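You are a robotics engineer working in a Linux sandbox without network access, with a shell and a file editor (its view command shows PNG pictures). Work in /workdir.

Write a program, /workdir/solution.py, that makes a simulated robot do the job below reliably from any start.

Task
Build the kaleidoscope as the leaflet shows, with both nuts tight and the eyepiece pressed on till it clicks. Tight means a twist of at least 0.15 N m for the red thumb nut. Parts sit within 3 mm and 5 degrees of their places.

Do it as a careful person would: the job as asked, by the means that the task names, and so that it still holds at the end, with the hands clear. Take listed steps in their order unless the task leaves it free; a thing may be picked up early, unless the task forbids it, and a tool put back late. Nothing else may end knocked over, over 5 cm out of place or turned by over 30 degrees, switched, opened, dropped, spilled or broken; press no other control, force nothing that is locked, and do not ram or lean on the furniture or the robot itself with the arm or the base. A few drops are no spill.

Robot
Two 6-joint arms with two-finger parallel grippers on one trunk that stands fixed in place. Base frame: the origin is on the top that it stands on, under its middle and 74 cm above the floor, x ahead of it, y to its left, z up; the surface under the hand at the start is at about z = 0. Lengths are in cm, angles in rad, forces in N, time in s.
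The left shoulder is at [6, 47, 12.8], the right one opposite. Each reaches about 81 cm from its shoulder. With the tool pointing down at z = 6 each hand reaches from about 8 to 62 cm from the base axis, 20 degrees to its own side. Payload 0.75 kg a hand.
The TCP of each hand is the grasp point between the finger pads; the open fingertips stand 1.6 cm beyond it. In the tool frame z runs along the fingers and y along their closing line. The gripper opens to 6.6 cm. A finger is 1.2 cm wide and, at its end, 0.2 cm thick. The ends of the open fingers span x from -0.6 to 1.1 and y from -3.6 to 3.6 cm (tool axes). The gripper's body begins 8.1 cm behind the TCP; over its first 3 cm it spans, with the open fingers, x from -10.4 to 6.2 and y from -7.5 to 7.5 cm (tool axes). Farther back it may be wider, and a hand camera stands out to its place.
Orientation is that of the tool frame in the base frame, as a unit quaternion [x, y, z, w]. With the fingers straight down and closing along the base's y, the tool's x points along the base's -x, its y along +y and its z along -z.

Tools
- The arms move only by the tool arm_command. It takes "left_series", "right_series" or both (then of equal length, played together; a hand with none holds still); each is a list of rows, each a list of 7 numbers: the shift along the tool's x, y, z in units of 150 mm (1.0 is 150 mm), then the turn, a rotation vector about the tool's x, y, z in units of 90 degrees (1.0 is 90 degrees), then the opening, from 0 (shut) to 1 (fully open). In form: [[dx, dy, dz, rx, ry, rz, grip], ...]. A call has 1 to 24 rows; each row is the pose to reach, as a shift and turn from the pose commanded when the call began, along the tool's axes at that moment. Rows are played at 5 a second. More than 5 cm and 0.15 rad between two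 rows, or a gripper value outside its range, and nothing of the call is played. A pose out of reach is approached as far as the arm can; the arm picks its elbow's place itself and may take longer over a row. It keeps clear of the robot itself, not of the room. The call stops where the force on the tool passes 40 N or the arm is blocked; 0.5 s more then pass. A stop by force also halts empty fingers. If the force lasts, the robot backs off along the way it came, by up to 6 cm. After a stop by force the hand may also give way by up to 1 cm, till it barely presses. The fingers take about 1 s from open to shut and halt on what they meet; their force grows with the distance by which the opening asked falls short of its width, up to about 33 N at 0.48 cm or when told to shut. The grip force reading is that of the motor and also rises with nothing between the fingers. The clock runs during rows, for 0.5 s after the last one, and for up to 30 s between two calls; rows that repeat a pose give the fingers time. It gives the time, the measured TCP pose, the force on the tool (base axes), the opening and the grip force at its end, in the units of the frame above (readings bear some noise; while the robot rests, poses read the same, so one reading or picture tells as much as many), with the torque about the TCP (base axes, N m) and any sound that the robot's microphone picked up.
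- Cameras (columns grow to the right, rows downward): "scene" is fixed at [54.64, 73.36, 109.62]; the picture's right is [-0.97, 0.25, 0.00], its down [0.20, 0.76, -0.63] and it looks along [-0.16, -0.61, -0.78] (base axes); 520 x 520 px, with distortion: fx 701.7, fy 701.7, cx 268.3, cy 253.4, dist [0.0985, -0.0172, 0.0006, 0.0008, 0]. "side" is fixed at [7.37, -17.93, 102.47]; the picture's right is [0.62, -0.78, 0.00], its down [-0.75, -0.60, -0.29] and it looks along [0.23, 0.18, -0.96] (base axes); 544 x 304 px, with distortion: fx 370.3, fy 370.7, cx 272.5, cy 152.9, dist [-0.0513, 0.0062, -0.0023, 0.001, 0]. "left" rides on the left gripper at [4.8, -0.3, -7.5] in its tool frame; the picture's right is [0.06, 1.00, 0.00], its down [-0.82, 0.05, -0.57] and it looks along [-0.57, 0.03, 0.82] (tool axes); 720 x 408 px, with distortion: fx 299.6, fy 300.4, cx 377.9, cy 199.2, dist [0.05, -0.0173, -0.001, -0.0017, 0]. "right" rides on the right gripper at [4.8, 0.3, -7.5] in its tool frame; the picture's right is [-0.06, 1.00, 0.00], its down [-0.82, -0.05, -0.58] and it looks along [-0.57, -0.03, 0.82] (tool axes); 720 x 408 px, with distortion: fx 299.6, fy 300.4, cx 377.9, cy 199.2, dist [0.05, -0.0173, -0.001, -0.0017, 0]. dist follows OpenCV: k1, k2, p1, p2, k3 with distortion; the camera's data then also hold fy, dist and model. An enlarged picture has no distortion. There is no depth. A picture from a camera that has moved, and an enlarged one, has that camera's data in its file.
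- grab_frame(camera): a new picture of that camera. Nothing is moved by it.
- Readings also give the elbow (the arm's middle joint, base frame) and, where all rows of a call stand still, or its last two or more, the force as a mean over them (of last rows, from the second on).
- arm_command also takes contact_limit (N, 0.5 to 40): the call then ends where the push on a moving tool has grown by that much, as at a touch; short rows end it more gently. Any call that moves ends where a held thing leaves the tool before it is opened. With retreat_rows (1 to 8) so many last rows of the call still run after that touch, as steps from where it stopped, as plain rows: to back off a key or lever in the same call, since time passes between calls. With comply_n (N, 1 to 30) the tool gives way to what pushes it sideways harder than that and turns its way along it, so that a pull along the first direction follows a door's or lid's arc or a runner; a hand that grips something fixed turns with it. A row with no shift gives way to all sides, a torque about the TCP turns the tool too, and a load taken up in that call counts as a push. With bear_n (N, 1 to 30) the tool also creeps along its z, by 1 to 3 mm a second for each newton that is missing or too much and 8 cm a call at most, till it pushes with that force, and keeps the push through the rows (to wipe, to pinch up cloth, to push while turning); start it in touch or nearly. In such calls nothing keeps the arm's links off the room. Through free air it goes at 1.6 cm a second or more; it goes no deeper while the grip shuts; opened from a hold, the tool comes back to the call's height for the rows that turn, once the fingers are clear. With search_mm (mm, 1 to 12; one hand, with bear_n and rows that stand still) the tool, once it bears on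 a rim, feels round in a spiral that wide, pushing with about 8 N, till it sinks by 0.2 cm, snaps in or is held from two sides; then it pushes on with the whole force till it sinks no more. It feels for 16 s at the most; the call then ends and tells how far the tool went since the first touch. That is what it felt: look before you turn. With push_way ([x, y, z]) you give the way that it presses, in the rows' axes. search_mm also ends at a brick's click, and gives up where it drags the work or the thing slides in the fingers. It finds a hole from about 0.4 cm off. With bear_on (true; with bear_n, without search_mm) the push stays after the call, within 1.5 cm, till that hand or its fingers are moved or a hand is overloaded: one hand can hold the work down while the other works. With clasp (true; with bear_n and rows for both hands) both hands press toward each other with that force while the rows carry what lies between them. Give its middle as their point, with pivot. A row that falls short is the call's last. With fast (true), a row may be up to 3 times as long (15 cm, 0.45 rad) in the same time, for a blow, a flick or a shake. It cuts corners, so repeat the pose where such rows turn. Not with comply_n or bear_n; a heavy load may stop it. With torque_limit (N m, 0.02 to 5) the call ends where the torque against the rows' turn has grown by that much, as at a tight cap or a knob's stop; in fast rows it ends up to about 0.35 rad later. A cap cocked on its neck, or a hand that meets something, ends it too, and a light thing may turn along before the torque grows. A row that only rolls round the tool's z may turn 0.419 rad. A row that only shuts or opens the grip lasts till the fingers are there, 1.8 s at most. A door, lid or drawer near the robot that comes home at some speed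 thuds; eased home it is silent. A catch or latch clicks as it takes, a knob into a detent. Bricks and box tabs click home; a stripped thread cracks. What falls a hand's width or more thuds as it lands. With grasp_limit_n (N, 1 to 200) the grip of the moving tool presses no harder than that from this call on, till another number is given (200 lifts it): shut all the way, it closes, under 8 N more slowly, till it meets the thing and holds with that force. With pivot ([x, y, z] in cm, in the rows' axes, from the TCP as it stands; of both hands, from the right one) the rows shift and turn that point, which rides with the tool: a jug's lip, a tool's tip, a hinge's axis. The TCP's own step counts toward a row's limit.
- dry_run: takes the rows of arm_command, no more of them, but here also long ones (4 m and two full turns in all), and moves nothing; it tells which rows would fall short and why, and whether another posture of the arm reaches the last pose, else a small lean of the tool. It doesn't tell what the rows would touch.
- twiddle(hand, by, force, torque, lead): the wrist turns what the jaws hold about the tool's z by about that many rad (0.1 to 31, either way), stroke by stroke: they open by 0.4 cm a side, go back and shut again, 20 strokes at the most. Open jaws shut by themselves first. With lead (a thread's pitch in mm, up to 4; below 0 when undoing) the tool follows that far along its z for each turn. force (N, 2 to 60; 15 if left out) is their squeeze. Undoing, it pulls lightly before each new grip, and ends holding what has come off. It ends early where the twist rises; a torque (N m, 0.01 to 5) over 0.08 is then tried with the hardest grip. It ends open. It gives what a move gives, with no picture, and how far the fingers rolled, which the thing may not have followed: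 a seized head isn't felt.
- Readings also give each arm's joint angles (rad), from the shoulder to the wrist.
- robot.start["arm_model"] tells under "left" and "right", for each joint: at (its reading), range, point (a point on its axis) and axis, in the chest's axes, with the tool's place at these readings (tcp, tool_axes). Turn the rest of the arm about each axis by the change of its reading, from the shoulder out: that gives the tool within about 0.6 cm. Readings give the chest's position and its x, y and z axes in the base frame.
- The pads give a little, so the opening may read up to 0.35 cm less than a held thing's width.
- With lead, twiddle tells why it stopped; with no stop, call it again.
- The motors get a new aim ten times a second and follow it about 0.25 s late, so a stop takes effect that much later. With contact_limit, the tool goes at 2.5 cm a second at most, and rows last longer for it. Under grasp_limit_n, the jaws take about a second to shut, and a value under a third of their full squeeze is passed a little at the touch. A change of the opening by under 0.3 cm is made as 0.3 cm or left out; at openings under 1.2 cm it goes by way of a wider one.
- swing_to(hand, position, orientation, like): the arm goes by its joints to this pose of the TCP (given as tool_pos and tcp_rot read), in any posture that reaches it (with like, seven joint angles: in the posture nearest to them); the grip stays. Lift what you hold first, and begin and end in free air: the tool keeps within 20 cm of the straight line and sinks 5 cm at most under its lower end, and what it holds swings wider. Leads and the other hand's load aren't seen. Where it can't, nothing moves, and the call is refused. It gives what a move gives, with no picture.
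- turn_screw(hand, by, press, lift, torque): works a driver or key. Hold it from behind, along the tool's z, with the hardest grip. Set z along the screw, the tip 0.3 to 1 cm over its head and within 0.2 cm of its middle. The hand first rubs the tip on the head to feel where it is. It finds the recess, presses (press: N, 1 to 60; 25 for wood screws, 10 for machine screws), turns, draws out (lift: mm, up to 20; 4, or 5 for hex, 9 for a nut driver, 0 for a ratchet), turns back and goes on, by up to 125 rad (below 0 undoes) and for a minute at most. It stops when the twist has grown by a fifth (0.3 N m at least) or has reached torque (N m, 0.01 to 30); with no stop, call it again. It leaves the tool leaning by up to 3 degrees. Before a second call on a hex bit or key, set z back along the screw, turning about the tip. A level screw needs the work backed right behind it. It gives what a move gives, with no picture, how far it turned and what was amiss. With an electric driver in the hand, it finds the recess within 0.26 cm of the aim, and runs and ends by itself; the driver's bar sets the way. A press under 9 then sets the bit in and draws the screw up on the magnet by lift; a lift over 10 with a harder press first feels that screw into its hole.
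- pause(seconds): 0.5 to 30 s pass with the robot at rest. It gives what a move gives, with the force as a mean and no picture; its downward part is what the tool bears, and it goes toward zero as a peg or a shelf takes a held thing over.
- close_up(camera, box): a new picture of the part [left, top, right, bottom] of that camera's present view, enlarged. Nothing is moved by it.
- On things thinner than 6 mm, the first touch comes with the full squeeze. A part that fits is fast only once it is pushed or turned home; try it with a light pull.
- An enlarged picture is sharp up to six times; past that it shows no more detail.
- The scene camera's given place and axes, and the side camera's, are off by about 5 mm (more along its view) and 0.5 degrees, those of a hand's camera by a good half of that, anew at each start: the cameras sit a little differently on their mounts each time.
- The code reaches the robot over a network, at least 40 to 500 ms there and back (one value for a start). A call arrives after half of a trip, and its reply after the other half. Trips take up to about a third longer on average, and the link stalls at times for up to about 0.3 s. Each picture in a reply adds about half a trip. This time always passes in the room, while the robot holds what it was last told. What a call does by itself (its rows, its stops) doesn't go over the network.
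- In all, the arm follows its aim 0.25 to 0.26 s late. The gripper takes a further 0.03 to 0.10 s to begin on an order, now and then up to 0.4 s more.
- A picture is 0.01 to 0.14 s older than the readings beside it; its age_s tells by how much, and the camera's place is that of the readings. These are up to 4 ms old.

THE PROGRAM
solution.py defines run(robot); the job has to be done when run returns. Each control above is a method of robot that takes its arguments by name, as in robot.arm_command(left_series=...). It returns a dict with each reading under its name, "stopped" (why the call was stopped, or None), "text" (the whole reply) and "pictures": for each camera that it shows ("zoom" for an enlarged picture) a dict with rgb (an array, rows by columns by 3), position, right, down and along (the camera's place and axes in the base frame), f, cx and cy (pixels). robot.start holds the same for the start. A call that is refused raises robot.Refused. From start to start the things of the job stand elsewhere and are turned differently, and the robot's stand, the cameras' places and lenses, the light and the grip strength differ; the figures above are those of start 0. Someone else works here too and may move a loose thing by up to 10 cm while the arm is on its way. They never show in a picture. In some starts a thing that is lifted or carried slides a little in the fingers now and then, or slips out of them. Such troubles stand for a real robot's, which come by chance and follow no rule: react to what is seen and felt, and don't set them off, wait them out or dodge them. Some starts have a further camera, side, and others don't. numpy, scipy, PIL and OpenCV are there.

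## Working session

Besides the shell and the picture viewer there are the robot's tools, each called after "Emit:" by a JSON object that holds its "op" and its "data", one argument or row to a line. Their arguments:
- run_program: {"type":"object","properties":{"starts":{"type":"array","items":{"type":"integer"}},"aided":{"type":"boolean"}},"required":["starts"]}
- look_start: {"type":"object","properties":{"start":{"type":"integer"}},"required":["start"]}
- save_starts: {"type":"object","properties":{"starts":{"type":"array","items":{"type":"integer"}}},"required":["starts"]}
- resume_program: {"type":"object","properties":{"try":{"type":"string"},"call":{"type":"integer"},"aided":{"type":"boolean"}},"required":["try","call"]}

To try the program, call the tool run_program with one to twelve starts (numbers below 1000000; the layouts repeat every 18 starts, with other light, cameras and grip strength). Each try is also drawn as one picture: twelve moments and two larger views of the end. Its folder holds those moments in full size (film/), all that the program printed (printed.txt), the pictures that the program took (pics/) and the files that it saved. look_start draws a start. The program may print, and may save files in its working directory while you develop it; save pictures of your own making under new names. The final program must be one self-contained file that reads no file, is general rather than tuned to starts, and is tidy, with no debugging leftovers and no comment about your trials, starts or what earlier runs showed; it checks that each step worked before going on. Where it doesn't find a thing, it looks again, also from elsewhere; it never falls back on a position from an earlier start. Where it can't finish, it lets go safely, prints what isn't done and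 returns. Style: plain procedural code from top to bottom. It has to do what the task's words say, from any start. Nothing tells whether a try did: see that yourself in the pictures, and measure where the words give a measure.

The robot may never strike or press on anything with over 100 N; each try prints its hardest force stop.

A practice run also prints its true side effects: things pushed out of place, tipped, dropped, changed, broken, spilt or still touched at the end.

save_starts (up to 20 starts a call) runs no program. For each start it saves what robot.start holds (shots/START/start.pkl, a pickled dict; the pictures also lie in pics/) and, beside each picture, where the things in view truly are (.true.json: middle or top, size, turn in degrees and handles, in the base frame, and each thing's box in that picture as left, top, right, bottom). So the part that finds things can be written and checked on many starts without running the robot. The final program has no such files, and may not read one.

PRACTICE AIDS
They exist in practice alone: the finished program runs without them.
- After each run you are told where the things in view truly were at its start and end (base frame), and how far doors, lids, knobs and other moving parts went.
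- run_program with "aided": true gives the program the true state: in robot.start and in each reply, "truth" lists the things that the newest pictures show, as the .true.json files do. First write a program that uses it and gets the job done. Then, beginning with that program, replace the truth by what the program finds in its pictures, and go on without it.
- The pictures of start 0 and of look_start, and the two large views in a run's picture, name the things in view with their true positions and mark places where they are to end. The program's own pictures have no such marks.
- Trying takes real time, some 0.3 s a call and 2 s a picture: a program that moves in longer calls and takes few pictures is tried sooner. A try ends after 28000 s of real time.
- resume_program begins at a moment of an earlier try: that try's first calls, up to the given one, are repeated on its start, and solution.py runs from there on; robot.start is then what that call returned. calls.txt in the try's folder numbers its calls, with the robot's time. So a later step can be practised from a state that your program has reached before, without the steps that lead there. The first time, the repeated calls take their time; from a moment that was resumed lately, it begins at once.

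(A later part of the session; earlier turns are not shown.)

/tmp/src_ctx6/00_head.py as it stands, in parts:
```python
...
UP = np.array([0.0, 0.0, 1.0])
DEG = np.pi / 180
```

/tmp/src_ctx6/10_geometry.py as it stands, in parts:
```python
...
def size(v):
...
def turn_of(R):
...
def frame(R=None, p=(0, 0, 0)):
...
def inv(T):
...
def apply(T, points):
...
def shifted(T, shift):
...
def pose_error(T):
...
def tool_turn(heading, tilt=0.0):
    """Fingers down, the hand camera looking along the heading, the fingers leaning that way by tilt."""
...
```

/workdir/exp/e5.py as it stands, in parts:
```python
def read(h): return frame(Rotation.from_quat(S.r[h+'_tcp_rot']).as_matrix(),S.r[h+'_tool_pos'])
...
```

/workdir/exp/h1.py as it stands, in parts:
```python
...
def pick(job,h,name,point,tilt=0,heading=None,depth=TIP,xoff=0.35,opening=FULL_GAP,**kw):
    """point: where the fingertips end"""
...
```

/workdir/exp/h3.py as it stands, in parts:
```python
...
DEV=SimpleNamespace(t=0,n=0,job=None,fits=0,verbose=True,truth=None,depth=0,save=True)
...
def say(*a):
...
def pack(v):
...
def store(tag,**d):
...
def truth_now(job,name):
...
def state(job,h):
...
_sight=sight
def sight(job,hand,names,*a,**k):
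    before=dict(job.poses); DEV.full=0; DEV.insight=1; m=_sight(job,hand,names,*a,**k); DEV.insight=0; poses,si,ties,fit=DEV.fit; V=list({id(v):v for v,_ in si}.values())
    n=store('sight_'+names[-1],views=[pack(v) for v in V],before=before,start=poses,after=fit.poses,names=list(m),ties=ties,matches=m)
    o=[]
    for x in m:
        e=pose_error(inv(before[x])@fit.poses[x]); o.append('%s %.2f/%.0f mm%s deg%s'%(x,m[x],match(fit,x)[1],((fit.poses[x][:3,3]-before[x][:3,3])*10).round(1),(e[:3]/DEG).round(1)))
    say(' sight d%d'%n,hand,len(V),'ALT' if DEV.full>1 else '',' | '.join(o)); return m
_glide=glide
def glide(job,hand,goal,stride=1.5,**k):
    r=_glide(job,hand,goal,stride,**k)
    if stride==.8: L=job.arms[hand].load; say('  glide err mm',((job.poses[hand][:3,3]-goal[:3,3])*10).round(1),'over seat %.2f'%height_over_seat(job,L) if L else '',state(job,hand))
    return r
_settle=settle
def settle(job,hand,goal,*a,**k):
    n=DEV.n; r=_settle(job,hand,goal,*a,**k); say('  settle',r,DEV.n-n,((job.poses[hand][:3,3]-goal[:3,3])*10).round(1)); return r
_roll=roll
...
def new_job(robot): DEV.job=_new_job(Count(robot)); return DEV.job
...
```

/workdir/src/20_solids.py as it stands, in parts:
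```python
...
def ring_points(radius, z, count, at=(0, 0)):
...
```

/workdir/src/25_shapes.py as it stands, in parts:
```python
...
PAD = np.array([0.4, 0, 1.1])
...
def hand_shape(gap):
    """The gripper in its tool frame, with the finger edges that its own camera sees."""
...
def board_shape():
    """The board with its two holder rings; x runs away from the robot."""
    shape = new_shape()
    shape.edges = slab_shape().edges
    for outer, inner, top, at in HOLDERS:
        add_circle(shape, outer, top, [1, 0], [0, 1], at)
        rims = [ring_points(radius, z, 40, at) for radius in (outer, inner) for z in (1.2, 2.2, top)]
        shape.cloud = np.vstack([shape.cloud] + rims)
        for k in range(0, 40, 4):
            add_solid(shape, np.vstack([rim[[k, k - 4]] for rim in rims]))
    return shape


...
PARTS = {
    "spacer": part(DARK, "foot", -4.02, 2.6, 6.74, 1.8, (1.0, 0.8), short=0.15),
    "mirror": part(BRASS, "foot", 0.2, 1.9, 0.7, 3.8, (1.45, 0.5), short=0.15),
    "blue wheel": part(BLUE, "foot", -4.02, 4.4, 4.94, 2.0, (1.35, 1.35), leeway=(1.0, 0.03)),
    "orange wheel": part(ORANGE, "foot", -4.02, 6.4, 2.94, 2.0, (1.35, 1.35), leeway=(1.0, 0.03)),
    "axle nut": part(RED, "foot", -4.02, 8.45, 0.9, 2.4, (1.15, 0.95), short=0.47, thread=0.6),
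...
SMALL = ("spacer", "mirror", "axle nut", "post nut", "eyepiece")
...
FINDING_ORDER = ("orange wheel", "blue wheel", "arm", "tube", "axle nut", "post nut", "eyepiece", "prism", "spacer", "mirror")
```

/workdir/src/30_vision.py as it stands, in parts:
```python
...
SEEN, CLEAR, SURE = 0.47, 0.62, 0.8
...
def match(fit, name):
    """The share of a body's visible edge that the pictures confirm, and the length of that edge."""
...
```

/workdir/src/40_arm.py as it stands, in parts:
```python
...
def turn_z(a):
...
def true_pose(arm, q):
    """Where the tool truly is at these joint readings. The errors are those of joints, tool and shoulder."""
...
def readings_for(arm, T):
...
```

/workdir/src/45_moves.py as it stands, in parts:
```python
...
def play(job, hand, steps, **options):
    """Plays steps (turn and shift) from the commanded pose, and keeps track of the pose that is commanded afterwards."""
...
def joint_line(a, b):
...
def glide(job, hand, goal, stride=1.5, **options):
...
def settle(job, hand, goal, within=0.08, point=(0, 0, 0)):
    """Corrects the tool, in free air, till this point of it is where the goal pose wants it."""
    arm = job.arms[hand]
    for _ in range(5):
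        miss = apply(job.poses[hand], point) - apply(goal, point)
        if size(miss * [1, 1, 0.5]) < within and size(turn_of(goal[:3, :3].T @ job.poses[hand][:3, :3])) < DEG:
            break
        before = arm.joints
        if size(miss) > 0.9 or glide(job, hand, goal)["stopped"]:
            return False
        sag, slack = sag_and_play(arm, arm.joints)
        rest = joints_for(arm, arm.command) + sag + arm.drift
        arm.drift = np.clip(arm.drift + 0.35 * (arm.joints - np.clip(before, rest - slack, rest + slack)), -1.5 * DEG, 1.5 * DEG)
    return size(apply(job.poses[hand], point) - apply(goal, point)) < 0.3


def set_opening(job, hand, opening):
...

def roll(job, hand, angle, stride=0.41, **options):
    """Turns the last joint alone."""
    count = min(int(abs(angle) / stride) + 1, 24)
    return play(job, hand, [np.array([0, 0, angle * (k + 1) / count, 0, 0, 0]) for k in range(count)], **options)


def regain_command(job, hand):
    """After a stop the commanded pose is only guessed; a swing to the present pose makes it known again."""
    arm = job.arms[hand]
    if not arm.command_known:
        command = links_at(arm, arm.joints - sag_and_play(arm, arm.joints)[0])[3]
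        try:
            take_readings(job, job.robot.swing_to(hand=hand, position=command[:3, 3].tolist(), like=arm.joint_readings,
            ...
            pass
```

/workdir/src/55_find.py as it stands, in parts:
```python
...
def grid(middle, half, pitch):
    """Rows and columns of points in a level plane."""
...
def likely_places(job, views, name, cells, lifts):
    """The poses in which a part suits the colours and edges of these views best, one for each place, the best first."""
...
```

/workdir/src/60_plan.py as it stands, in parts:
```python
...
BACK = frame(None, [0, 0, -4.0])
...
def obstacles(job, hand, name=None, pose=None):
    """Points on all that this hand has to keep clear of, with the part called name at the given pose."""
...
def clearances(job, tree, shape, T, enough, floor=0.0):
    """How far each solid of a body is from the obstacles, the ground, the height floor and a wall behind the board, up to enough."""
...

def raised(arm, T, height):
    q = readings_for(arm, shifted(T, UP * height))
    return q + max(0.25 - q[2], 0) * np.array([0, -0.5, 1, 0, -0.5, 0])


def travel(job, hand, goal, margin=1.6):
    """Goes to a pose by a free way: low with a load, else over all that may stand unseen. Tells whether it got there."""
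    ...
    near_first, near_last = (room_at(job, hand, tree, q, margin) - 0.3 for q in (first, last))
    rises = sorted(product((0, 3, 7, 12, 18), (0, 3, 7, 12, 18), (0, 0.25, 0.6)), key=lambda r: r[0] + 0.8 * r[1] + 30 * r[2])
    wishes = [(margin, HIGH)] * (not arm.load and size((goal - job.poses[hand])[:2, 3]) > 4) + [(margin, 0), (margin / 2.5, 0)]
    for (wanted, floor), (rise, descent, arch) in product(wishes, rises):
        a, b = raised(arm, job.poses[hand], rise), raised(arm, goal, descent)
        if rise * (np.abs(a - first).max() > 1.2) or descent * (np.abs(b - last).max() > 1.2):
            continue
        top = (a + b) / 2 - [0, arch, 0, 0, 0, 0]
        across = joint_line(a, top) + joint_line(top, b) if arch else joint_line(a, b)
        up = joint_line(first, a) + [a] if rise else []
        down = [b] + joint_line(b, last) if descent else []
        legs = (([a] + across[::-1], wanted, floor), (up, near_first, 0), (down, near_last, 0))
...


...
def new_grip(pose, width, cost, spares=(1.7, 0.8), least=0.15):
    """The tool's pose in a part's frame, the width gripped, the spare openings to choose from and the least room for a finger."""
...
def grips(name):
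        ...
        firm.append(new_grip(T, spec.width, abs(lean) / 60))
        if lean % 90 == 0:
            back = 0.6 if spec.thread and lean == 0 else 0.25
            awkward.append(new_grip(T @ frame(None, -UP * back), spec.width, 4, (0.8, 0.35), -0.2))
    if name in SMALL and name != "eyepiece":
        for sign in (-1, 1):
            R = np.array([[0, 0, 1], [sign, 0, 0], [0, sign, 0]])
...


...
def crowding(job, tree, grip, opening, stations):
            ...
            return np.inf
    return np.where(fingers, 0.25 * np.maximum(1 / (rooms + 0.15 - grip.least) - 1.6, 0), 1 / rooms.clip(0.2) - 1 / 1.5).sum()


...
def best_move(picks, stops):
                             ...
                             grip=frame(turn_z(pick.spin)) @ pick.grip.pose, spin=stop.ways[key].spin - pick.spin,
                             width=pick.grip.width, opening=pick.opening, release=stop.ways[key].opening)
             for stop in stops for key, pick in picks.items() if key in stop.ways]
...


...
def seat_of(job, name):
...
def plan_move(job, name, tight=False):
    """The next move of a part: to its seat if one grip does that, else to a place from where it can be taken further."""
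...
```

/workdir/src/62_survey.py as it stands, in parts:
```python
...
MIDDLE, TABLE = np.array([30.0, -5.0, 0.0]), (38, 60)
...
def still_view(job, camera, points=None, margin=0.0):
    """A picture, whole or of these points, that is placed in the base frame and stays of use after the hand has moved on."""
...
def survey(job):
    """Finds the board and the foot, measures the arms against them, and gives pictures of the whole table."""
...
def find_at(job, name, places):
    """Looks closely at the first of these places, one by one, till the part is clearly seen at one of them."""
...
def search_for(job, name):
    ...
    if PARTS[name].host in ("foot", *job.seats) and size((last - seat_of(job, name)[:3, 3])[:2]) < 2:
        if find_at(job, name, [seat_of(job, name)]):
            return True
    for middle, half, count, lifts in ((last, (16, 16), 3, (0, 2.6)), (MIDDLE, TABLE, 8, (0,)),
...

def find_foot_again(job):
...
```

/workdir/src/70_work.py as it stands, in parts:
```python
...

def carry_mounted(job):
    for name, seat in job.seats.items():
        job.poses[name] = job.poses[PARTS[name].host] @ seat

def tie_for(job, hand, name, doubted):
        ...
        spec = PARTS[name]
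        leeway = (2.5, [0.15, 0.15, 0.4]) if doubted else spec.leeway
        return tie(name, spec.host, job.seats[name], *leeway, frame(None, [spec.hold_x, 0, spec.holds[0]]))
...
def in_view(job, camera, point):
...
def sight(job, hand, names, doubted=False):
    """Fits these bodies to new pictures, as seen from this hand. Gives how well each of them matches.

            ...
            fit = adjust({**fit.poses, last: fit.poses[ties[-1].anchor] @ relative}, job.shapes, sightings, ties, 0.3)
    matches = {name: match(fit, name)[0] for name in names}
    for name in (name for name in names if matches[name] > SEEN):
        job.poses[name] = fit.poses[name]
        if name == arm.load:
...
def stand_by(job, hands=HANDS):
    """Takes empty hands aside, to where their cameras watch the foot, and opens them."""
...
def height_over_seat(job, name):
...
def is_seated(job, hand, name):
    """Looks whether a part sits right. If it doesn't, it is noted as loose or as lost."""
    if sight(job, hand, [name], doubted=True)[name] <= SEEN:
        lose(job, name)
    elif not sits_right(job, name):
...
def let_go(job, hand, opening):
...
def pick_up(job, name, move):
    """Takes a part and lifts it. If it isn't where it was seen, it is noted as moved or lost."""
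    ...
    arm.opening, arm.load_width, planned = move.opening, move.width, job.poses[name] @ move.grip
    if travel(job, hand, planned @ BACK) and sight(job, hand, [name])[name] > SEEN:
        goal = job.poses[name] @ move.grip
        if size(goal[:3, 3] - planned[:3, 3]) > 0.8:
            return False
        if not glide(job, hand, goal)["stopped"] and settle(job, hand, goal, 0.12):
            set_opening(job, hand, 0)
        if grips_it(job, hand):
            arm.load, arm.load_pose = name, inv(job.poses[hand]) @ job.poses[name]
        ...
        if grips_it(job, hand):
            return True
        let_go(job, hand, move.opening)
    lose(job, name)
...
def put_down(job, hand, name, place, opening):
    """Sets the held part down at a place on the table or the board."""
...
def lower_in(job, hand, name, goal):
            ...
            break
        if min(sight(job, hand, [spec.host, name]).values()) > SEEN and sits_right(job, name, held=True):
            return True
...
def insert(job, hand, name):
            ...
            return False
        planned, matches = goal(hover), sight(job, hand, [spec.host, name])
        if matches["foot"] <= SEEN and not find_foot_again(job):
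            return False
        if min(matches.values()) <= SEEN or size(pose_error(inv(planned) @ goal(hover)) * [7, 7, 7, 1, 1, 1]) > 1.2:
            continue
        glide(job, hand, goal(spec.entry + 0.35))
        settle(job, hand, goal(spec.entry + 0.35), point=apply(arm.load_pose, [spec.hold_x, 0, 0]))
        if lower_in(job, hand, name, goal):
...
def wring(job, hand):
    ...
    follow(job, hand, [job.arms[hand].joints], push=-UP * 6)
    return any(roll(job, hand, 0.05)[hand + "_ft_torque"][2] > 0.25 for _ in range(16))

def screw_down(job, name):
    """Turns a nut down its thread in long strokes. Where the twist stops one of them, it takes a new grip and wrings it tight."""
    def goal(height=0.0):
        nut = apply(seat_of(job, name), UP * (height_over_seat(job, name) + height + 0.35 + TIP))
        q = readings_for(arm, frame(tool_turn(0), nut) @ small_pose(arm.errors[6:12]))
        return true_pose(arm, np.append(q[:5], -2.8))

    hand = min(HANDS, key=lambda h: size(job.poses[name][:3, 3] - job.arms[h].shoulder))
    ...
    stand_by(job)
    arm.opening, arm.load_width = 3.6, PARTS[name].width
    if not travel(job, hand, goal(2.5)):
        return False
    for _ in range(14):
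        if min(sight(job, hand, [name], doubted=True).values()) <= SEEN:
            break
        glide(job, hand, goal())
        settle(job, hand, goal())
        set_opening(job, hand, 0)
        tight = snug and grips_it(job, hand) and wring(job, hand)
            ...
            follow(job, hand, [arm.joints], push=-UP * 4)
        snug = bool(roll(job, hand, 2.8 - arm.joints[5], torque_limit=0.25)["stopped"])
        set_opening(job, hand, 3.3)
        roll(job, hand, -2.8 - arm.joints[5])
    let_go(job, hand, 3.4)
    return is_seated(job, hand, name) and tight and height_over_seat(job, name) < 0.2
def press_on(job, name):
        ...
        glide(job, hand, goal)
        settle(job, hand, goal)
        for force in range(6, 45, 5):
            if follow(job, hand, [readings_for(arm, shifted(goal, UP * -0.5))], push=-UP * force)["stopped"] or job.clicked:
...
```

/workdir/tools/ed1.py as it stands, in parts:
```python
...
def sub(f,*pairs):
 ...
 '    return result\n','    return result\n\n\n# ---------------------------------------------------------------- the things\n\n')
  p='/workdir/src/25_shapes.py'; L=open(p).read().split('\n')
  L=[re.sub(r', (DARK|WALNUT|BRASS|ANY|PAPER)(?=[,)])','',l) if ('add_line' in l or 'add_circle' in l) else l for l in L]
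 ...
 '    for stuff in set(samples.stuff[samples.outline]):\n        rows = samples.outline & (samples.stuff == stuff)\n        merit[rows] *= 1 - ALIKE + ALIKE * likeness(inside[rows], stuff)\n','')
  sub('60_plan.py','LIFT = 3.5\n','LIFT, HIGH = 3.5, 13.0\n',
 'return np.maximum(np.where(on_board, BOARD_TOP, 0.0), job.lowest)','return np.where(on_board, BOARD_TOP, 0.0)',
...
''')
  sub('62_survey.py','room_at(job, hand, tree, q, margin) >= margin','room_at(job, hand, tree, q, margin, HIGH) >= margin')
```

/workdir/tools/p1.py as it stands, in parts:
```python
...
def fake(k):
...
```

```bash
cd /workdir && python3 - <<'E'
import re,glob,collections,numpy as np
M=collections.defaultdict(list)
for f in glob.glob('runs/021_*/log.txt'):
    for l in open(f):
        if ' sight d' in l:
            for n,m in re.findall(r'(foot|arm|tube|prism|eyepiece|spacer|mirror|\w+ wheel|\w+ nut) (\d\.\d\d)/',l): M[n].append(float(m))
for n,v in M.items(): print(n,len(v),np.sort(v)[:9],np.median(v))
E
grep -h -A1 "wring .* -> True" runs/021_*/log.txt >/dev/null; grep -h -B1 "screw_down .* -> True" runs/021_*/log.txt | grep is_seated | sed 's/truth.*//' | awk '{print $4,$(NF-2),$(NF-3)}' | tr '\n' ';'; sed -n 1,89p src/10_geometry.py
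```

```text
spacer 46 [0.19 0.72 0.73 0.73 0.74 0.74 0.74 0.75 0.76] 0.825
foot 418 [0.59 0.61 0.72 0.73 0.74 0.74 0.76 0.76 0.77] 0.85
mirror 42 [0.72 0.72 0.73 0.73 0.74 0.74 0.74 0.75 0.75] 0.79
blue wheel 42 [0.31 0.81 0.81 0.82 0.82 0.83 0.83 0.83 0.83] 0.86
orange wheel 41 [0.82 0.83 0.83 0.83 0.83 0.83 0.84 0.84 0.84] 0.85
axle nut 132 [0.33 0.42 0.72 0.74 0.74 0.75 0.75 0.75 0.75] 0.8
arm 98 [0.75 0.78 0.78 0.78 0.78 0.79 0.79 0.79 0.8 ] 0.84
post nut 105 [0.14 0.69 0.7  0.71 0.71 0.73 0.73 0.74 0.74] 0.8
tube 80 [0.71 0.73 0.75 0.77 0.77 0.78 0.78 0.79 0.79] 0.83
prism 26 [0.59 0.67 0.67 0.68 0.68 0.68 0.69 0.69 0.69] 0.71
eyepiece 30 [0.71 0.75 0.77 0.77 0.79 0.79 0.79 0.79 0.8 ] 0.81
axle 0.03] -0.;post -0.07] -0.01;axle 0.01] -0.02;post -0.04] -0.03;axle -0.01] 0.06;post -0.05] 0.01;axle 0.06] -0.01;post -0.04] 0.01;axle 0.04] 0.;axle 0.06] -0.02;post -0.04] -0.02;axle 0.03] 0.01;post 0.01] -0.04;axle 0.04] 0.02;post -0.04] -0.02;axle 0.02] -0.01;
# ---------------------------------------------------------------- geometry

def unit(v):
    v = np.asarray(v, float)
    return v / np.maximum(np.linalg.norm(v, axis=-1, keepdims=True), 1e-12)


def size(v):
    return float(np.linalg.norm(v))


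def turn(rotvec):
    return cv2.Rodrigues(np.asarray(rotvec, float))[0]


def turn_of(R):
    return Rotation.from_matrix(R).as_rotvec()


def turn_between(a, b):
    """The least turn that takes direction a to direction b."""
    axis = np.cross(unit(a), unit(b))
    angle = np.arctan2(size(axis), unit(a) @ unit(b))
    if size(axis) < 1e-9:
        axis = np.cross(a, [0.6, 0.8, 0.0])
    return turn(unit(axis) * angle)


def frame(R=None, p=(0, 0, 0)):
    T = np.eye(4)
    if R is not None:
        T[:3, :3] = R
    T[:3, 3] = p
    return T


def inv(T):
    return frame(T[:3, :3].T, -T[:3, :3].T @ T[:3, 3])


def apply(T, points):
    return np.asarray(points, float) @ T[:3, :3].T + T[:3, 3]


def shifted(T, shift):
    return frame(T[:3, :3], T[:3, 3] + shift)


def small_pose(v):
    return frame(turn(v[:3]), v[3:])


def pose_error(T):
    return np.concatenate([turn_of(T[:3, :3]), T[:3, 3]])


def cross_matrix(v):
    return np.array([[0, -v[2], v[1]], [v[2], 0, -v[0]], [-v[1], v[0], 0]])


def adjoint(T):
    A = np.zeros((6, 6))
    A[:3, :3] = A[3:, 3:] = T[:3, :3]
    A[3:, :3] = cross_matrix(T[:3, 3]) @ T[:3, :3]
    return A


def lean_of(T):
    return float(np.arccos(np.clip(T[2, 2], -1, 1)))


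def heading_of(v):
    return float(np.arctan2(v[1], v[0]))


def levelled(T, z):
    return frame(turn(UP * heading_of(T[:3, 0])), [*T[:2, 3], z])


def tool_turn(heading, tilt=0.0):
    """Fingers down, the hand camera looking along the heading, the fingers leaning that way by tilt."""
    return turn(UP * heading) @ turn([0, -tilt, 0]) @ np.diag([-1.0, 1.0, -1.0])


def blend(A, B, share):
    R = turn(turn_of(B[:3, :3] @ A[:3, :3].T) * share) @ A[:3, :3]
    return frame(R, A[:3, 3] + (B[:3, 3] - A[:3, 3]) * share)
```

```bash
cd /workdir && rm -rf /tmp/src_ctx7 && cp -r src /tmp/src_ctx7 && cat > /tmp/e.py <<'E'
from ed1 import sub
sub('10_geometry.py','''def cross_matrix(v):''','''def apart(A, B):
    """How far two poses of a hand differ, with a turn counted by what it does 10 cm away."""
    return size(pose_error(inv(A) @ B) * [10, 10, 10, 1, 1, 1])


def cross_matrix(v):''')
sub('45_moves.py','''    """Corrects the tool, in free air, till this point of it is where the goal pose wants it."""
    arm = job.arms[hand]
    for _ in range(5):
        miss = apply(job.poses[hand], point) - apply(goal, point)
        if size(miss * [1, 1, 0.5]) < within and size(turn_of(goal[:3, :3].T @ job.poses[hand][:3, :3])) < DEG:
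            break
        before = arm.joints
        if size(miss) > 0.9 or glide(job, hand, goal)["stopped"]:
            return False
''','''    """Glides to a pose and corrects the tool till this point of it is there. Gives up, and tells so, where it is held back."""
    arm, drift = job.arms[hand], job.arms[hand].drift
    for count in range(6):
        before = arm.joints
        if glide(job, hand, goal)["stopped"]:
            return False
        miss = apply(job.poses[hand], point) - apply(goal, point)
        if size(miss * [1, 1, 0.5]) < within and size(turn_of(goal[:3, :3].T @ job.poses[hand][:3, :3])) < DEG:
            return True
        if size(miss) > 0.9 - 0.12 * count:
            arm.drift = drift
            return False
''','''    return size(apply(job.poses[hand], point) - apply(goal, point)) < 0.3
''','''    return True
''','''def roll(job, hand, angle, stride=0.41, **options):
    """Turns the last joint alone."""
    count = min(int(abs(angle) / stride) + 1, 24)
    return play(job, hand, [np.array([0, 0, angle * (k + 1) / count, 0, 0, 0]) for k in range(count)], **options)
''','''def roll(job, hand, angle, stride=0.41, x=0.0, **options):
    """Turns the tool round its z, about the point at x between the fingers."""
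    count = int(abs(angle) / stride) + 1
    for first in range(0, count, 24):
        angles = angle / count * np.arange(1, min(count - first, 24) + 1)
        reply = play(job, hand, [np.array([0, 0, a, x - x * np.cos(a), -x * np.sin(a), 0]) for a in angles], **options)
        if reply["stopped"]:
            break
    return reply
''')
sub('60_plan.py','''def raised(arm, T, height):
    q = readings_for(arm, shifted(T, UP * height))''','''def raised(arm, T, shift):
    q = readings_for(arm, shifted(T, shift))''',
'''    rises = sorted(product((0, 3, 7, 12, 18), (0, 3, 7, 12, 18), (0, 0.25, 0.6)), key=lambda r: r[0] + 0.8 * r[1] + 30 * r[2])
''','''    shifts = ((0, 0, 0), (0, 0, 3), (0, 0, 7), (0, 0, 12), (0, 0, 18), (6, 0, 13))
    rises = sorted(product(shifts, shifts, (0, 0.25, 0.6)), key=lambda r: sum(r[0]) + 0.8 * sum(r[1]) + 30 * r[2])
''','''        if rise * (np.abs(a - first).max() > 1.2) or descent * (np.abs(b - last).max() > 1.2):
''','''        if max(any(rise) * np.abs(a - first).max(), any(descent) * np.abs(b - last).max()) > 1.2:
''','''[a] if rise else []''','''[a] if any(rise) else []''','''joint_line(b, last) if descent else []''','''joint_line(b, last) if any(descent) else []''')
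sub('60_plan.py','''            back = 0.6 if spec.thread and lean == 0 else 0.25
            awkward.append(new_grip(T @ frame(None, -UP * back), spec.width, 4, (0.8, 0.35), -0.2))
''','''            shifts = [(-0.45, 0, -0.6), (0.45, 0, -0.6)] if spec.thread and lean == 0 else [(0, 0, -0.25)]
            awkward += [new_grip(T @ frame(None, shift), spec.width, 4, (0.8, 0.35), -0.2) for shift in shifts]
''','''    return np.where(fingers, 0.25 * np.maximum(1 / (rooms + 0.15 - grip.least) - 1.6, 0), 1 / rooms.clip(0.2) - 1 / 1.5).sum()
''','''    for_fingers = 0.25 * np.maximum(1 / (rooms + 0.15 - grip.least) - 1.6, 0) + 8 * np.maximum(0.15 - rooms, 0)
    return np.where(fingers, for_fingers, 1 / rooms.clip(0.2) - 1 / 1.5).sum()
''','''                             width=pick.grip.width, opening''','''                             width=pick.grip.width, opening''')
sub('70_work.py','''(2.5, [0.15, 0.15, 0.4]) if doubted''','''(min(2.5, 5 / spec.holds[0]), [0.15, 0.15, 0.4]) if doubted''',
'''Gives how well each of them matches.''','''Tells whether all of them are seen.''',
'''    matches = {name: match(fit, name)[0] for name in names}
    for name in (name for name in names if matches[name] > SEEN):
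''','''    if any(match(fit, name)[0] < (CLEAR + 0.04 if name == "foot" else SEEN) for name in names):
        return False
    for name in names:
''','''    carry_mounted(job)
    return matches
''','''    carry_mounted(job)
    return True
''','''    if sight(job, hand, [name], doubted=True)[name] <= SEEN:
''','''    if not sight(job, hand, [name], doubted=True):
''','''    if travel(job, hand, planned @ BACK) and sight(job, hand, [name])[name] > SEEN:
        goal = job.poses[name] @ move.grip
        if size(goal[:3, 3] - planned[:3, 3]) > 0.8:
            return False
        if not glide(job, hand, goal)["stopped"] and settle(job, hand, goal, 0.12):
            set_opening(job, hand, 0)
''','''    if travel(job, hand, planned @ BACK) and sight(job, hand, [name]):
        goal = job.poses[name] @ move.grip
        if apart(planned, goal) > 1.2:
            return False
        if move.opening < move.width + 1:
            settle(job, hand, goal @ frame(None, -UP))
        settle(job, hand, goal, 0.12)
        if apart(job.poses[hand], goal) < 0.9:
            set_opening(job, hand, 0)
''','''        if min(sight(job, hand, [spec.host, name]).values()) > SEEN and sits_right''','''        if sight(job, hand, [spec.host, name]) and sits_right''',
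'''        planned, matches = goal(hover), sight(job, hand, [spec.host, name])
        if matches["foot"] <= SEEN and not find_foot_again(job):
            return False
        if min(matches.values()) <= SEEN or size(pose_error(inv(planned) @ goal(hover)) * [7, 7, 7, 1, 1, 1]) > 1.2:
            continue
        glide(job, hand, goal(spec.entry + 0.35))
''','''        planned, seen = goal(hover), sight(job, hand, [spec.host, name])
        if not seen and not find_foot_again(job):
            return False
        if not seen or apart(planned, goal(hover)) > 1.4:
            continue
''','''    return any(roll(job, hand, 0.05)[hand''','''    return any(roll(job, hand, 0.05, x=0.3)[hand''',
'''    """Turns a nut down its thread in long strokes. Where the twist stops one of them, it takes a new grip and wrings it tight."""
    def goal(height=0.0):
''','''    """Turns a nut down its thread in long strokes, the last ones slowly and with the nut in the middle of the pads.

    Where the twist stops one of them, it takes a new grip and wrings the nut tight.
    """
    def goal(height, x):
''','''        return true_pose(arm, np.append(q[:5], -2.8))
''','''        return true_pose(arm, np.append(q[:5], -2.8)) @ frame(None, [-x, 0, 0])
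''','''3.6, PARTS[name].width
    if not travel(job, hand, goal(2.5)):''','''3.8, PARTS[name].width
    if not travel(job, hand, goal(2.5, 0)):''',
'''        if min(sight(job, hand, [name], doubted=True).values()) <= SEEN:
            break
        glide(job, hand, goal())
        settle(job, hand, goal())
''','''        regain_command(job, hand)
        if not sight(job, hand, [name], doubted=True):
            break
        stride, x = (0.1, 0.3) if snug or height_over_seat(job, name) < 0.25 else (0.41, 0.0)
        settle(job, hand, goal(0, x))
''','''roll(job, hand, 2.8 - arm.joints[5], torque_limit=0.25)["stopped"])
        set_opening(job, hand, 3.3)
''','''roll(job, hand, 2.8 - arm.joints[5], stride, x, torque_limit=0.2)["stopped"])
        set_opening(job, hand, 3.8)
''','''    let_go(job, hand, 3.4)''','''    let_go(job, hand, 3.8)''','''        glide(job, hand, goal)
        settle(job, hand, goal)
        for force''','''        settle(job, hand, goal)
        for force''')
sub('62_survey.py','''        if find_at(job, name, [seat_of(job, name)]):
''','''        if find_foot_again(job) and find_at(job, name, [seat_of(job, name)]):
''')
E
./py /tmp/e.py && sed -n '/^def settle/,/^def set_op/p' src/45_moves.py; sed -n '/^def match/,/^def /p' src/30_vision.py
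```

```text
def settle(job, hand, goal, within=0.08, point=(0, 0, 0)):
    """Glides to a pose and corrects the tool till this point of it is there. Gives up, and tells so, where it is held back."""
    arm, drift = job.arms[hand], job.arms[hand].drift
    for count in range(6):
        before = arm.joints
        if glide(job, hand, goal)["stopped"]:
            return False
        miss = apply(job.poses[hand], point) - apply(goal, point)
        if size(miss * [1, 1, 0.5]) < within and size(turn_of(goal[:3, :3].T @ job.poses[hand][:3, :3])) < DEG:
            return True
        if size(miss) > 0.9 - 0.12 * count:
            arm.drift = drift
            return False
        sag, slack = sag_and_play(arm, arm.joints)
        rest = joints_for(arm, arm.command) + sag + arm.drift
        arm.drift = np.clip(arm.drift + 0.35 * (arm.joints - np.clip(before, rest - slack, rest + slack)), -1.5 * DEG, 1.5 * DEG)
    return True


def set_opening(job, hand, opening):
def match(fit, name):
    """The share of a body's visible edge that the pictures confirm, and the length of that edge."""
    groups = [g for g in fit.groups if g.name == name]
    if not groups:
        return 0.0, 0.0
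    length = np.concatenate([g.length * np.where(g.outline, 1, 0.4) for g in groups])
    support = np.concatenate([g.support for g in groups])
    return float(length @ support / length.sum()), float(length.sum())


def best_shift(view, name, poses, shapes, radius):
```

```bash
cd /workdir && cat > /tmp/e.py <<'E'
from ed1 import sub
sub('60_plan.py','''            shifts = [(-0.45, 0, -0.6), (0.45, 0, -0.6)] if spec.thread and lean == 0 else [(0, 0, -0.25)]
''','''            shifts = [(x, 0, spec.holds[0] - 1.75) for x in (-0.45, 0.45)] if name in SMALL and lean == 0 else [(0, 0, -0.25)]
''')
sub('70_work.py','''        if move.opening < move.width + 1:
            settle(job, hand, goal @ frame(None, -UP))
        settle(job, hand, goal, 0.12)
''','''        if move.opening > move.width + 1 or settle(job, hand, goal @ frame(None, -UP)):
            settle(job, hand, goal, 0.12)
''')
s=open('/workdir/exp/h3.py').read()
s=s.replace("DEV.insight=1; m=_sight(job,hand,names,*a,**k); DEV.insight=0; poses,si,ties,fit=DEV.fit;","DEV.insight=1; ok=_sight(job,hand,names,*a,**k); DEV.insight=0; poses,si,ties,fit=DEV.fit; m={n:match(fit,n)[0] for _,n in si};")
s=s.replace("""say(' sight d%d'%n,hand,len(V),'ALT' if DEV.full>1 else '',' | '.join(o)); return m""","""say(' sight d%d'%n,hand,len(V),'ALT' if DEV.full>1 else '','' if ok else 'UNSEEN',' | '.join(o)); return ok""")
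s=s.replace("""    if stride==.8: L=""","""    if getattr(DEV,'trail',None) is not None: arm=job.arms[hand]; DEV.trail.append('mm%s dq%s drift%s %s'%(((job.poses[hand][:3,3]-goal[:3,3])*10).round(1),((arm.joints-readings_for(arm,goal))/DEG).round(1),(arm.drift/DEG).round(1),state(job,hand)))
    if stride==.8: L=""")
s=s.replace("""    n=DEV.n; r=_settle(job,hand,goal,*a,**k); say('  settle',r,DEV.n-n,((job.poses[hand][:3,3]-goal[:3,3])*10).round(1)); return r""",
"""    n=DEV.n; DEV.trail=[]; r=_settle(job,hand,goal,*a,**k); say('  settle',r,DEV.n-n,((job.poses[hand][:3,3]-goal[:3,3])*10).round(1)); T=DEV.trail; DEV.trail=None
    if not r:
        for l in T: say('    trail',l)
        say('    trail q',job.arms[hand].joints,'d%d'%store('held',views=[pack(still_view(job,c,job.poses[hand][None,:3,3],8)) for c in job.mounts if in_view(job,c,job.poses[hand][:3,3])],poses=dict(job.poses),goal=goal))
    return r""")
open('/workdir/exp/h3.py','w').write(s)
E
./py /tmp/e.py && cat > exp/e31.py <<'E'

def run(robot):
    job=new_job(robot)
    tr=robot.start['truth']; sp=[t for t in tr if 'spacer' in t['name']]
    foot=[t for t in tr if 'foot' in t['name']][0]['centre']; tube=[t for t in tr if 'tube' in t['name']]
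    name={(36,-9):'spacer',(31,1):'tube',(36,-10):'nut'}.get((round(foot[0]),round(foot[1])),'nut'); say(name,foot)
    views=survey(job)
    for n in sorted(PARTS,key=FINDING_ORDER.index):
        if n in('arm',name) or name=='nut' and 'nut' in n: find_at(job,n,likely_places(job,views,n,grid(MIDDLE,TABLE,.5),(0,)))
        else:
            L=likely_places(job,views,n,grid(MIDDLE,TABLE,.5),(0,))
            if L: job.poses[n]=L[0]
    if name=='tube': job.poses['arm']=seat_of(job,'arm')
    if name=='nut':
        name=min(('axle nut','post nut'),key=lambda n:job.poses[n][1,3])
    for k in range(3):
        stand_by(job)
        move=plan_move(job,name); T=job.poses[name]
        say('grip',(inv(T)@T@move.grip)[:3,3])
        if pick_up(job,name,move):
            if 'nut' in name:
                arm=job.arms[move.hand]; sight(job,move.hand,[name]); say('truth',truth_now(job,name))
                if move.place is not None: put_down(job,move.hand,name,move.place@frame(turn_z(move.spin)),move.release)
                say('truth',truth_now(job,name)); break
            put_down(job,move.hand,name,T,move.opening)
        job.failures+=2
        if name not in job.poses: job.poses[name]=T
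E
tools/x.sh exp/h3.py exp/e31.py; cat > /tmp/a.py <<'E'
from p1 import *
job=fake(3)
for n in ('axle nut','post nut'):
    m=plan_move(job,n); T=job.poses[n]@m.grip; print(n,job.poses[n][:3,3],m.cost,m.opening,T[:3,3],T[:3,0], clearances(job,obstacles(job,m.hand,n,job.poses[n]),hand_shape(m.opening),T,1.5), apply(job.poses['board'],[-3.5,-24.5,0]))
E
./py /tmp/a.py
```

```text
built 2080Traceback (most recent call last):
  File "/tmp/a.py", line 4, in <module>
    m=plan_move(job,n); T=job.poses[n]@m.grip; print(n,job.poses[n][:3,3],m.cost,m.opening,T[:3,3],T[:3,0], clearances(job,obstacles(job,m.hand,n,job.poses[n]),hand_shape(m.opening),T,1.5), apply(job.poses['board'],[-3.5,-24.5,0]))
  File "/workdir/src/60_plan.py", line 217, in plan_move
    picks = ways_to_hold(job, name, job.poses[name], lift_for(job, name), choice)
  File "/workdir/src/60_plan.py", line 144, in ways_to_hold
    cost += job.rng.uniform(0, 0.4 * job.failures)
            ^^^^^^^
AttributeError: 'types.SimpleNamespace' object has no attribute 'rng'
```

```bash
cd /workdir && mv /tmp/p1.py /tmp/p1_old.py; ls /tmp/*.py | tr '\n' ' '; ./py /tmp/a.py
```

```text
/tmp/40_old.py /tmp/a.py /tmp/a1.py /tmp/a2.py /tmp/a3.py /tmp/all.py /tmp/b1.py /tmp/c1.py /tmp/c2.py /tmp/c3.py /tmp/c4.py /tmp/c5.py /tmp/d1.py /tmp/d2.py /tmp/d3.py /tmp/d4.py /tmp/e.py /tmp/ed1.py /tmp/ed2.py /tmp/ed3.py /tmp/ed4.py /tmp/ed5.py /tmp/f1.py /tmp/f2.py /tmp/foot0.py /tmp/g1.py /tmp/p1_old.py /tmp/p2.py /tmp/plain.py /tmp/q1.py /tmp/q2.py /tmp/q3.py /tmp/q4.py /tmp/sv2.py /tmp/t.py /tmp/t1.py /tmp/t2.py /tmp/t3.py /tmp/t4.py /tmp/t5.py /tmp/t6.py axle nut [27.1  8.   1. ] 1.6664757854033585 4.1 [27.128  8.098  3.316] [-0.266 -0.929 -0.259] [0.583 1.5   0.583 1.5   1.5   1.5   1.5   1.5  ] [ 44.  -34.2   0. ]
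post nut [ 44.5 -34.2   1. ] 7.954444578747823 3.2 [ 44.477 -34.244   3.85 ] [-0.469 -0.883  0.   ] [0.131 1.5   0.113 1.5   1.5   1.5   1.5   1.5  ] [ 44.  -34.2   0. ]
```

```bash
cd /workdir && mkdir -p /tmp/old && mv /tmp/{ed1,ed2,ed3,ed4,ed5,sv2,t,all,plain}.py /tmp/old/ && cat > /tmp/e.py <<'E'
from ed1 import sub
sub('25_shapes.py','''        shape.cloud = np.vstack([shape.cloud] + rims)
''','''        shape.cloud = np.vstack([shape.cloud] + rims + [ring_points(radius, top, 40, at) for radius in np.arange(inner + 0.2, outer, 0.2)])
''')
E
./py /tmp/e.py; cat > /tmp/a.py <<'E'
from p1 import *
job=fake(3)
for off in (.5,.6,.7):
  for a in (0,1,2,3):
    n='post nut'; c=apply(job.poses['board'],[-3.5,-24.5,1]); job.poses[n][:3,3]=c+turn_z(a*.9)@[off,0,0]
    m=plan_move(job,n)
    if m is None: print(off,a,None); continue
    T=job.poses[n]@m.grip; print(off,a,'%.1f'%m.cost,m.opening,apply(inv(T),c),apply(inv(T),job.poses[n][:3,3]), clearances(job,obstacles(job,m.hand,n,job.poses[n]),hand_shape(m.opening),T,1.5)[[0,2]])
E
./py /tmp/a.py; sed -n '/^def add_lathe/,/^def /p;/^def add_box/,/^def /p' src/20_solids.py
```

```text
0.5 0 10.5 2.8 [0.291 0.366 2.85 ] [-0.05  0.    2.85] [-0.092  0.235]
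0.5 1 10.2 3.2 [ 0.274 -0.381  2.85 ] [-0.05  0.    2.85] [ 0.156 -0.126]
0.5 2 10.4 3.2 [ 0.327 -0.329  2.85 ] [-0.05 -0.    2.85] [ 0.118 -0.107]
0.5 3 10.7 2.8 [ 0.48  -0.337  2.85 ] [0.85 0.   2.85] [ 0.2   -0.114]
0.6 0 10.0 3.2 [0.232 0.53  2.85 ] [-0.05  0.    2.85] [-0.106  0.193]
0.6 1 9.8 3.2 [ 0.208 -0.542  2.85 ] [-0.05  0.    2.85] [ 0.174 -0.093]
0.6 2 9.9 3.2 [ 0.586 -0.539  2.85 ] [0.85 0.   2.85] [ 0.157 -0.1  ]
0.6 3 10.2 3.2 [ 0.668 -0.572  2.85 ] [0.85 0.   2.85] [ 0.138 -0.114]
0.7 0 10.2 3.2 [0.427 0.512 2.85 ] [-0.05  0.    2.85] [-0.123  0.163]
0.7 1 9.9 3.2 [ 0.404 -0.533  2.85 ] [-0.05  0.    2.85] [ 0.237 -0.102]
0.7 2 10.0 3.2 [ 0.34  -0.581  2.85 ] [-0.05  0.    2.85] [ 0.226 -0.113]
0.7 3 10.4 3.2 [ 0.817 -0.699  2.85 ] [0.85 0.   2.85] [ 0.197 -0.137]
def add_box(shape, low, high, stuff, floor=True, spacing=0.7):
    bounds = np.array([low, high], float)
    axes = np.eye(3)
    for k in range(3):
        i, j = (k + 1) % 3, (k + 2) % 3
        for side_i in (0, 1):
            for side_j in (0, 1):
                ends = bounds.copy()
                ends[:, i], ends[:, j] = bounds[side_i, i], bounds[side_j, j]
                if stuff is not None and (floor or ends[:, 2].max() > low[2]):
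                    add_line(shape, *ends, axes[i] * (2 * side_i - 1), axes[j] * (2 * side_j - 1))
    add_solid(shape, box_corners(low, high), stuff)
    lattice = np.stack(np.meshgrid(*[np.linspace(a, b, int((b - a) / spacing) + 2) for a, b in bounds.T]), -1).reshape(-1, 3)
    on_face = (np.abs(lattice[:, None] - bounds) < 1e-9).any((1, 2))
    shape.cloud = np.vstack([shape.cloud, lattice[on_face]])


def add_lathe(shape, profile, stuff, at=(0, 0), unseen=()):
def add_lathe(shape, profile, stuff, at=(0, 0), unseen=()):
    """A solid of revolution; the profile (radius, z) runs from below, up the outside and in again."""
    profile = np.array(profile, float)
    steps = np.diff(profile, axis=0)
    normals = unit(np.stack([steps[:, 1], -steps[:, 0]], 1))
    for k in range(1, len(profile) - 1):
        convex = steps[k - 1, 0] * steps[k, 1] - steps[k - 1, 1] * steps[k, 0] > 1e-9
        if convex and k not in unseen:
            add_circle(shape, *profile[k], normals[k - 1], normals[k], at)
    for (r0, z0), (r1, z1) in zip(profile, profile[1:]):
        if z1 > z0:
            add_solid(shape, np.vstack([ring_points(r0, z0, 16, at), ring_points(r1, z1, 16, at)]), stuff)
            if z1 - z0 > 0.15:
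                shape.cones.append((*at, r0, z0, r1, z1))
        for share in np.linspace(0, 1, int(np.hypot(r1 - r0, z1 - z0) / 0.6) + 1, endpoint=False):
            radius = r0 + (r1 - r0) * share
            shape.cloud = np.vstack([shape.cloud, ring_points(radius, z0 + (z1 - z0) * share, int(radius * 12) + 3, at)])


def cone_outlines(shape, eye):
```

```bash
cd /workdir && cat > /tmp/a.py <<'E'
from p1 import *
job=fake(3); n='post nut'; c=apply(job.poses['board'],[-3.5,-24.5,1])
for off in (.4,.55,.7):
  job.poses[n]=frame(None,c+[off,0,0]); tree=obstacles(job,'right',n,job.poses[n])
  for op in (2.7,2.8,3.2):
   for back in (.6,.7):
    o=[]
    for x in (-.45,.45):
      R=tool_turn(0,0); G=frame(R,[0,0,1.15]-R@PAD)@frame(None,[x,0,-back])
      r=[clearances(job,tree,hand_shape(op),job.poses[n]@frame(turn_z(s*15*DEG))@G,1.5)[[0,2]].min() for s in range(24)]
      k=np.argmax(r); o.append(np.roll(r,2-k)[:5])
    print(off,op,back,*o)
E
./py /tmp/a.py
```

```text
0.4 2.7 0.6 [-0.154 -0.03   0.056 -0.03  -0.154] [-0.101 -0.013  0.056 -0.013 -0.101]
0.4 2.7 0.7 [-0.117  0.003  0.096  0.003 -0.117] [-0.061  0.027  0.096  0.027 -0.061]
0.4 2.8 0.6 [-0.126 -0.059  0.01  -0.059 -0.126] [-0.137 -0.059  0.01  -0.059 -0.137]
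0.4 2.8 0.7 [-0.12  -0.019  0.05  -0.019 -0.12 ] [-0.104 -0.019  0.05  -0.019 -0.104]
0.4 3.2 0.6 [-0.124 -0.121 -0.111 -0.153 -0.13 ] [-0.13  -0.13  -0.109 -0.13  -0.13 ]
0.4 3.2 0.7 [-0.097 -0.137 -0.09  -0.14  -0.133] [-0.09  -0.14  -0.079 -0.14  -0.09 ]
0.55 2.7 0.6 [-0.149 -0.049  0.056 -0.049 -0.149] [-0.149 -0.105  0.02  -0.105 -0.149]
0.55 2.7 0.7 [-0.13  -0.017  0.096 -0.017 -0.13 ] [-0.13  -0.065  0.054 -0.065 -0.13 ]
0.55 2.8 0.6 [-0.159 -0.094  0.01  -0.094 -0.159] [-0.159 -0.133  0.01  -0.133 -0.159]
0.55 2.8 0.7 [-0.13  -0.054  0.05  -0.054 -0.13 ] [-0.13 -0.1   0.05 -0.1  -0.13]
0.55 3.2 0.6 [-0.104 -0.158 -0.101 -0.143 -0.101] [-0.092 -0.143 -0.092 -0.158 -0.104]
0.55 3.2 0.7 [-0.112 -0.129 -0.063 -0.127 -0.101] [-0.112 -0.129 -0.063 -0.127 -0.101]
0.7 2.7 0.6 [-0.134 -0.14  -0.024 -0.14  -0.134] [-0.134 -0.14  -0.049 -0.14  -0.134]
0.7 2.7 0.7 [-0.141 -0.1   -0.005 -0.1   -0.141] [-0.141 -0.1   -0.008 -0.1   -0.141]
0.7 2.8 0.6 [-0.108 -0.129 -0.024 -0.129 -0.108] [-0.108 -0.129 -0.094 -0.129 -0.108]
0.7 2.8 0.7 [-0.094 -0.139 -0.005 -0.139 -0.094] [-0.094 -0.139 -0.054 -0.139 -0.094]
0.7 3.2 0.6 [-0.141 -0.114 -0.113 -0.143 -0.113] [-0.114 -0.141 -0.114 -0.116 -0.143]
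0.7 3.2 0.7 [-0.115 -0.129 -0.084 -0.129 -0.115] [-0.093 -0.135 -0.081 -0.13  -0.139]
```

```bash
cd /workdir && cat > /tmp/e.py <<'E'
from ed1 import sub
sub('25_shapes.py','np.arange(inner + 0.2, outer, 0.2)','np.arange(inner + 0.1, outer, 0.1)')
sub('60_plan.py','spec.holds[0] - 1.75)','spec.holds[0] - 1.85)','spec.width, 4, (0.8, 0.35), -0.2)','spec.width, 4, (0.8, 0.3), -0.08)',
'''    for_fingers = 0.25 * np.maximum(1 / (rooms + 0.15 - grip.least) - 1.6, 0) + 8 * np.maximum(0.15 - rooms, 0)
    return np.where(fingers, for_fingers, 1 / rooms.clip(0.2) - 1 / 1.5).sum()
''','''    return np.where(fingers, 0.25 * np.maximum(1 / (rooms + 0.15 - grip.least) - 1.6, 0), 1 / rooms.clip(0.2) - 1 / 1.5).sum()
''')
sub('70_work.py','''        if move.opening > move.width + 1 or settle(job, hand, goal @ frame(None, -UP)):
            settle(job, hand, goal, 0.12)
''','''        if move.opening > move.width + 1 or settle(job, hand, goal @ frame(None, -UP * 0.8)):
            settle(job, hand, goal @ frame(None, UP * 0.25 * (move.opening < move.width + 0.5)), 0.12)
''')
E
./py /tmp/e.py; cat > /tmp/a.py <<'E'
from p1 import *
job=fake(3)
for off in (.2,.5,.6,.7):
  for a in (0,1,2,3):
    n='post nut'; c=apply(job.poses['board'],[-3.5,-24.5,1]); job.poses[n][:3,3]=c+turn_z(a*.9)@[off,0,0]+UP*.1*(a-1)
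    m=plan_move(job,n)
    if m is None: print(off,a,None); continue
    T=job.poses[n]@m.grip; print(off,a,'%.1f'%m.cost,m.opening,m.release,apply(inv(T),c)[:2],apply(inv(T),job.poses[n][:3,3]), clearances(job,obstacles(job,m.hand,n,job.poses[n]),hand_shape(m.opening),T,1.5)[[0,2]])
E
./py /tmp/a.py
```

```text
0.2 0 9.3 2.7 3.2 [0.15  0.007] [-0.05  0.    2.95] [ 0.03  -0.016]
0.2 1 9.0 2.7 3.2 [ 0.138 -0.067] [-0.05  0.    2.95] [ 0.104 -0.007]
0.2 2 8.9 2.7 3.2 [ 0.13  -0.088] [-0.05  0.    2.95] [0.136 0.014]
0.2 3 8.7 2.7 3.2 [ 0.655 -0.043] [0.85 0.   2.95] [0.085 0.085]
0.5 0 9.1 2.7 3.2 [0.45  0.017] [-0.05  0.    2.95] [0.012 0.052]
0.5 1 9.0 2.7 3.2 [ 0.448 -0.04 ] [-0.05  0.    2.95] [0.055 0.04 ]
0.5 2 9.0 2.7 3.2 [ 0.441 -0.097] [-0.05  0.    2.95] [0.147 0.028]
0.5 3 8.6 2.7 3.2 [ 0.361 -0.107] [0.85 0.   2.95] [0.168 0.093]
0.6 0 9.4 2.7 3.2 [0.265 0.135] [0.85 0.   2.95] [-0.034  0.129]
0.6 1 9.0 2.7 3.2 [ 0.548 -0.048] [-0.05  0.    2.95] [0.062 0.033]
0.6 2 9.0 2.7 3.2 [ 0.539 -0.116] [-0.05  0.    2.95] [0.165 0.011]
0.6 3 8.7 3.2 3.2 [ 0.822 -0.599] [0.85 0.   2.95] [ 0.231 -0.079]
0.7 0 9.9 2.7 3.2 [ 0.15  -0.024] [0.85 0.   2.95] [ 0.034 -0.044]
0.7 1 9.2 2.7 3.2 [ 0.648 -0.056] [-0.05  0.    2.95] [ 0.069 -0.03 ]
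0.7 2 9.0 2.7 3.2 [ 0.637 -0.135] [-0.05  0.    2.95] [ 0.147 -0.007]
0.7 3 8.9 2.7 3.2 [ 0.166 -0.149] [0.85 0.   2.95] [ 0.168 -0.001]
```

```bash
cd /workdir && cat > /tmp/e.py <<'E'
from ed1 import sub
sub('60_plan.py','''        if lean % 90 == 0:
            shifts = [(x, 0, spec.holds[0] - 1.85) for x in (-0.45, 0.45)] if name in SMALL and lean == 0 else [(0, 0, -0.25)]
            awkward += [new_grip(T @ frame(None, shift), spec.width, 4, (0.8, 0.3), -0.08) for shift in shifts]
''','''        if lean % 90 == 0:
            awkward.append(new_grip(T @ frame(None, -UP * 0.25), spec.width, 4, (0.8, 0.3), 0))
        if lean == 0 and name in SMALL:
            awkward += [new_grip(T @ frame(None, [x, 0, spec.holds[0] - 1.85]), spec.width, 4, (0.3,), -0.08) for x in (-0.45, 0.45)]
''','''release=stop.ways[key].opening)''','''release=max(stop.ways[key].opening, pick.grip.width + 0.8))''')
E
./py /tmp/e.py; ./py /tmp/a.py | cut -c1-100 | tail -9; tools/x.sh exp/h3.py exp/e31.py
```

```text
0.5 3 8.3 2.7 3.2 [ 0.361 -0.107] [0.85 0.   2.95] [0.168 0.093]
0.6 0 9.1 2.7 3.2 [0.265 0.135] [0.85 0.   2.95] [-0.034  0.129]
0.6 1 8.7 2.7 3.2 [ 0.548 -0.048] [-0.05  0.    2.95] [0.062 0.033]
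0.6 2 8.7 2.7 3.2 [ 0.539 -0.116] [-0.05  0.    2.95] [0.165 0.011]
0.6 3 8.5 2.7 3.2 [ 0.264 -0.128] [0.85 0.   2.95] [0.168 0.018]
0.7 0 9.6 2.7 3.2 [ 0.15  -0.024] [0.85 0.   2.95] [ 0.034 -0.044]
0.7 1 8.9 2.7 3.2 [ 0.648 -0.056] [-0.05  0.    2.95] [ 0.069 -0.03 ]
0.7 2 8.7 2.7 3.2 [ 0.637 -0.135] [-0.05  0.    2.95] [ 0.147 -0.007]
0.7 3 8.6 2.7 3.2 [ 0.166 -0.149] [0.85 0.   2.95] [ 0.168 -0.001]
built 2080
```

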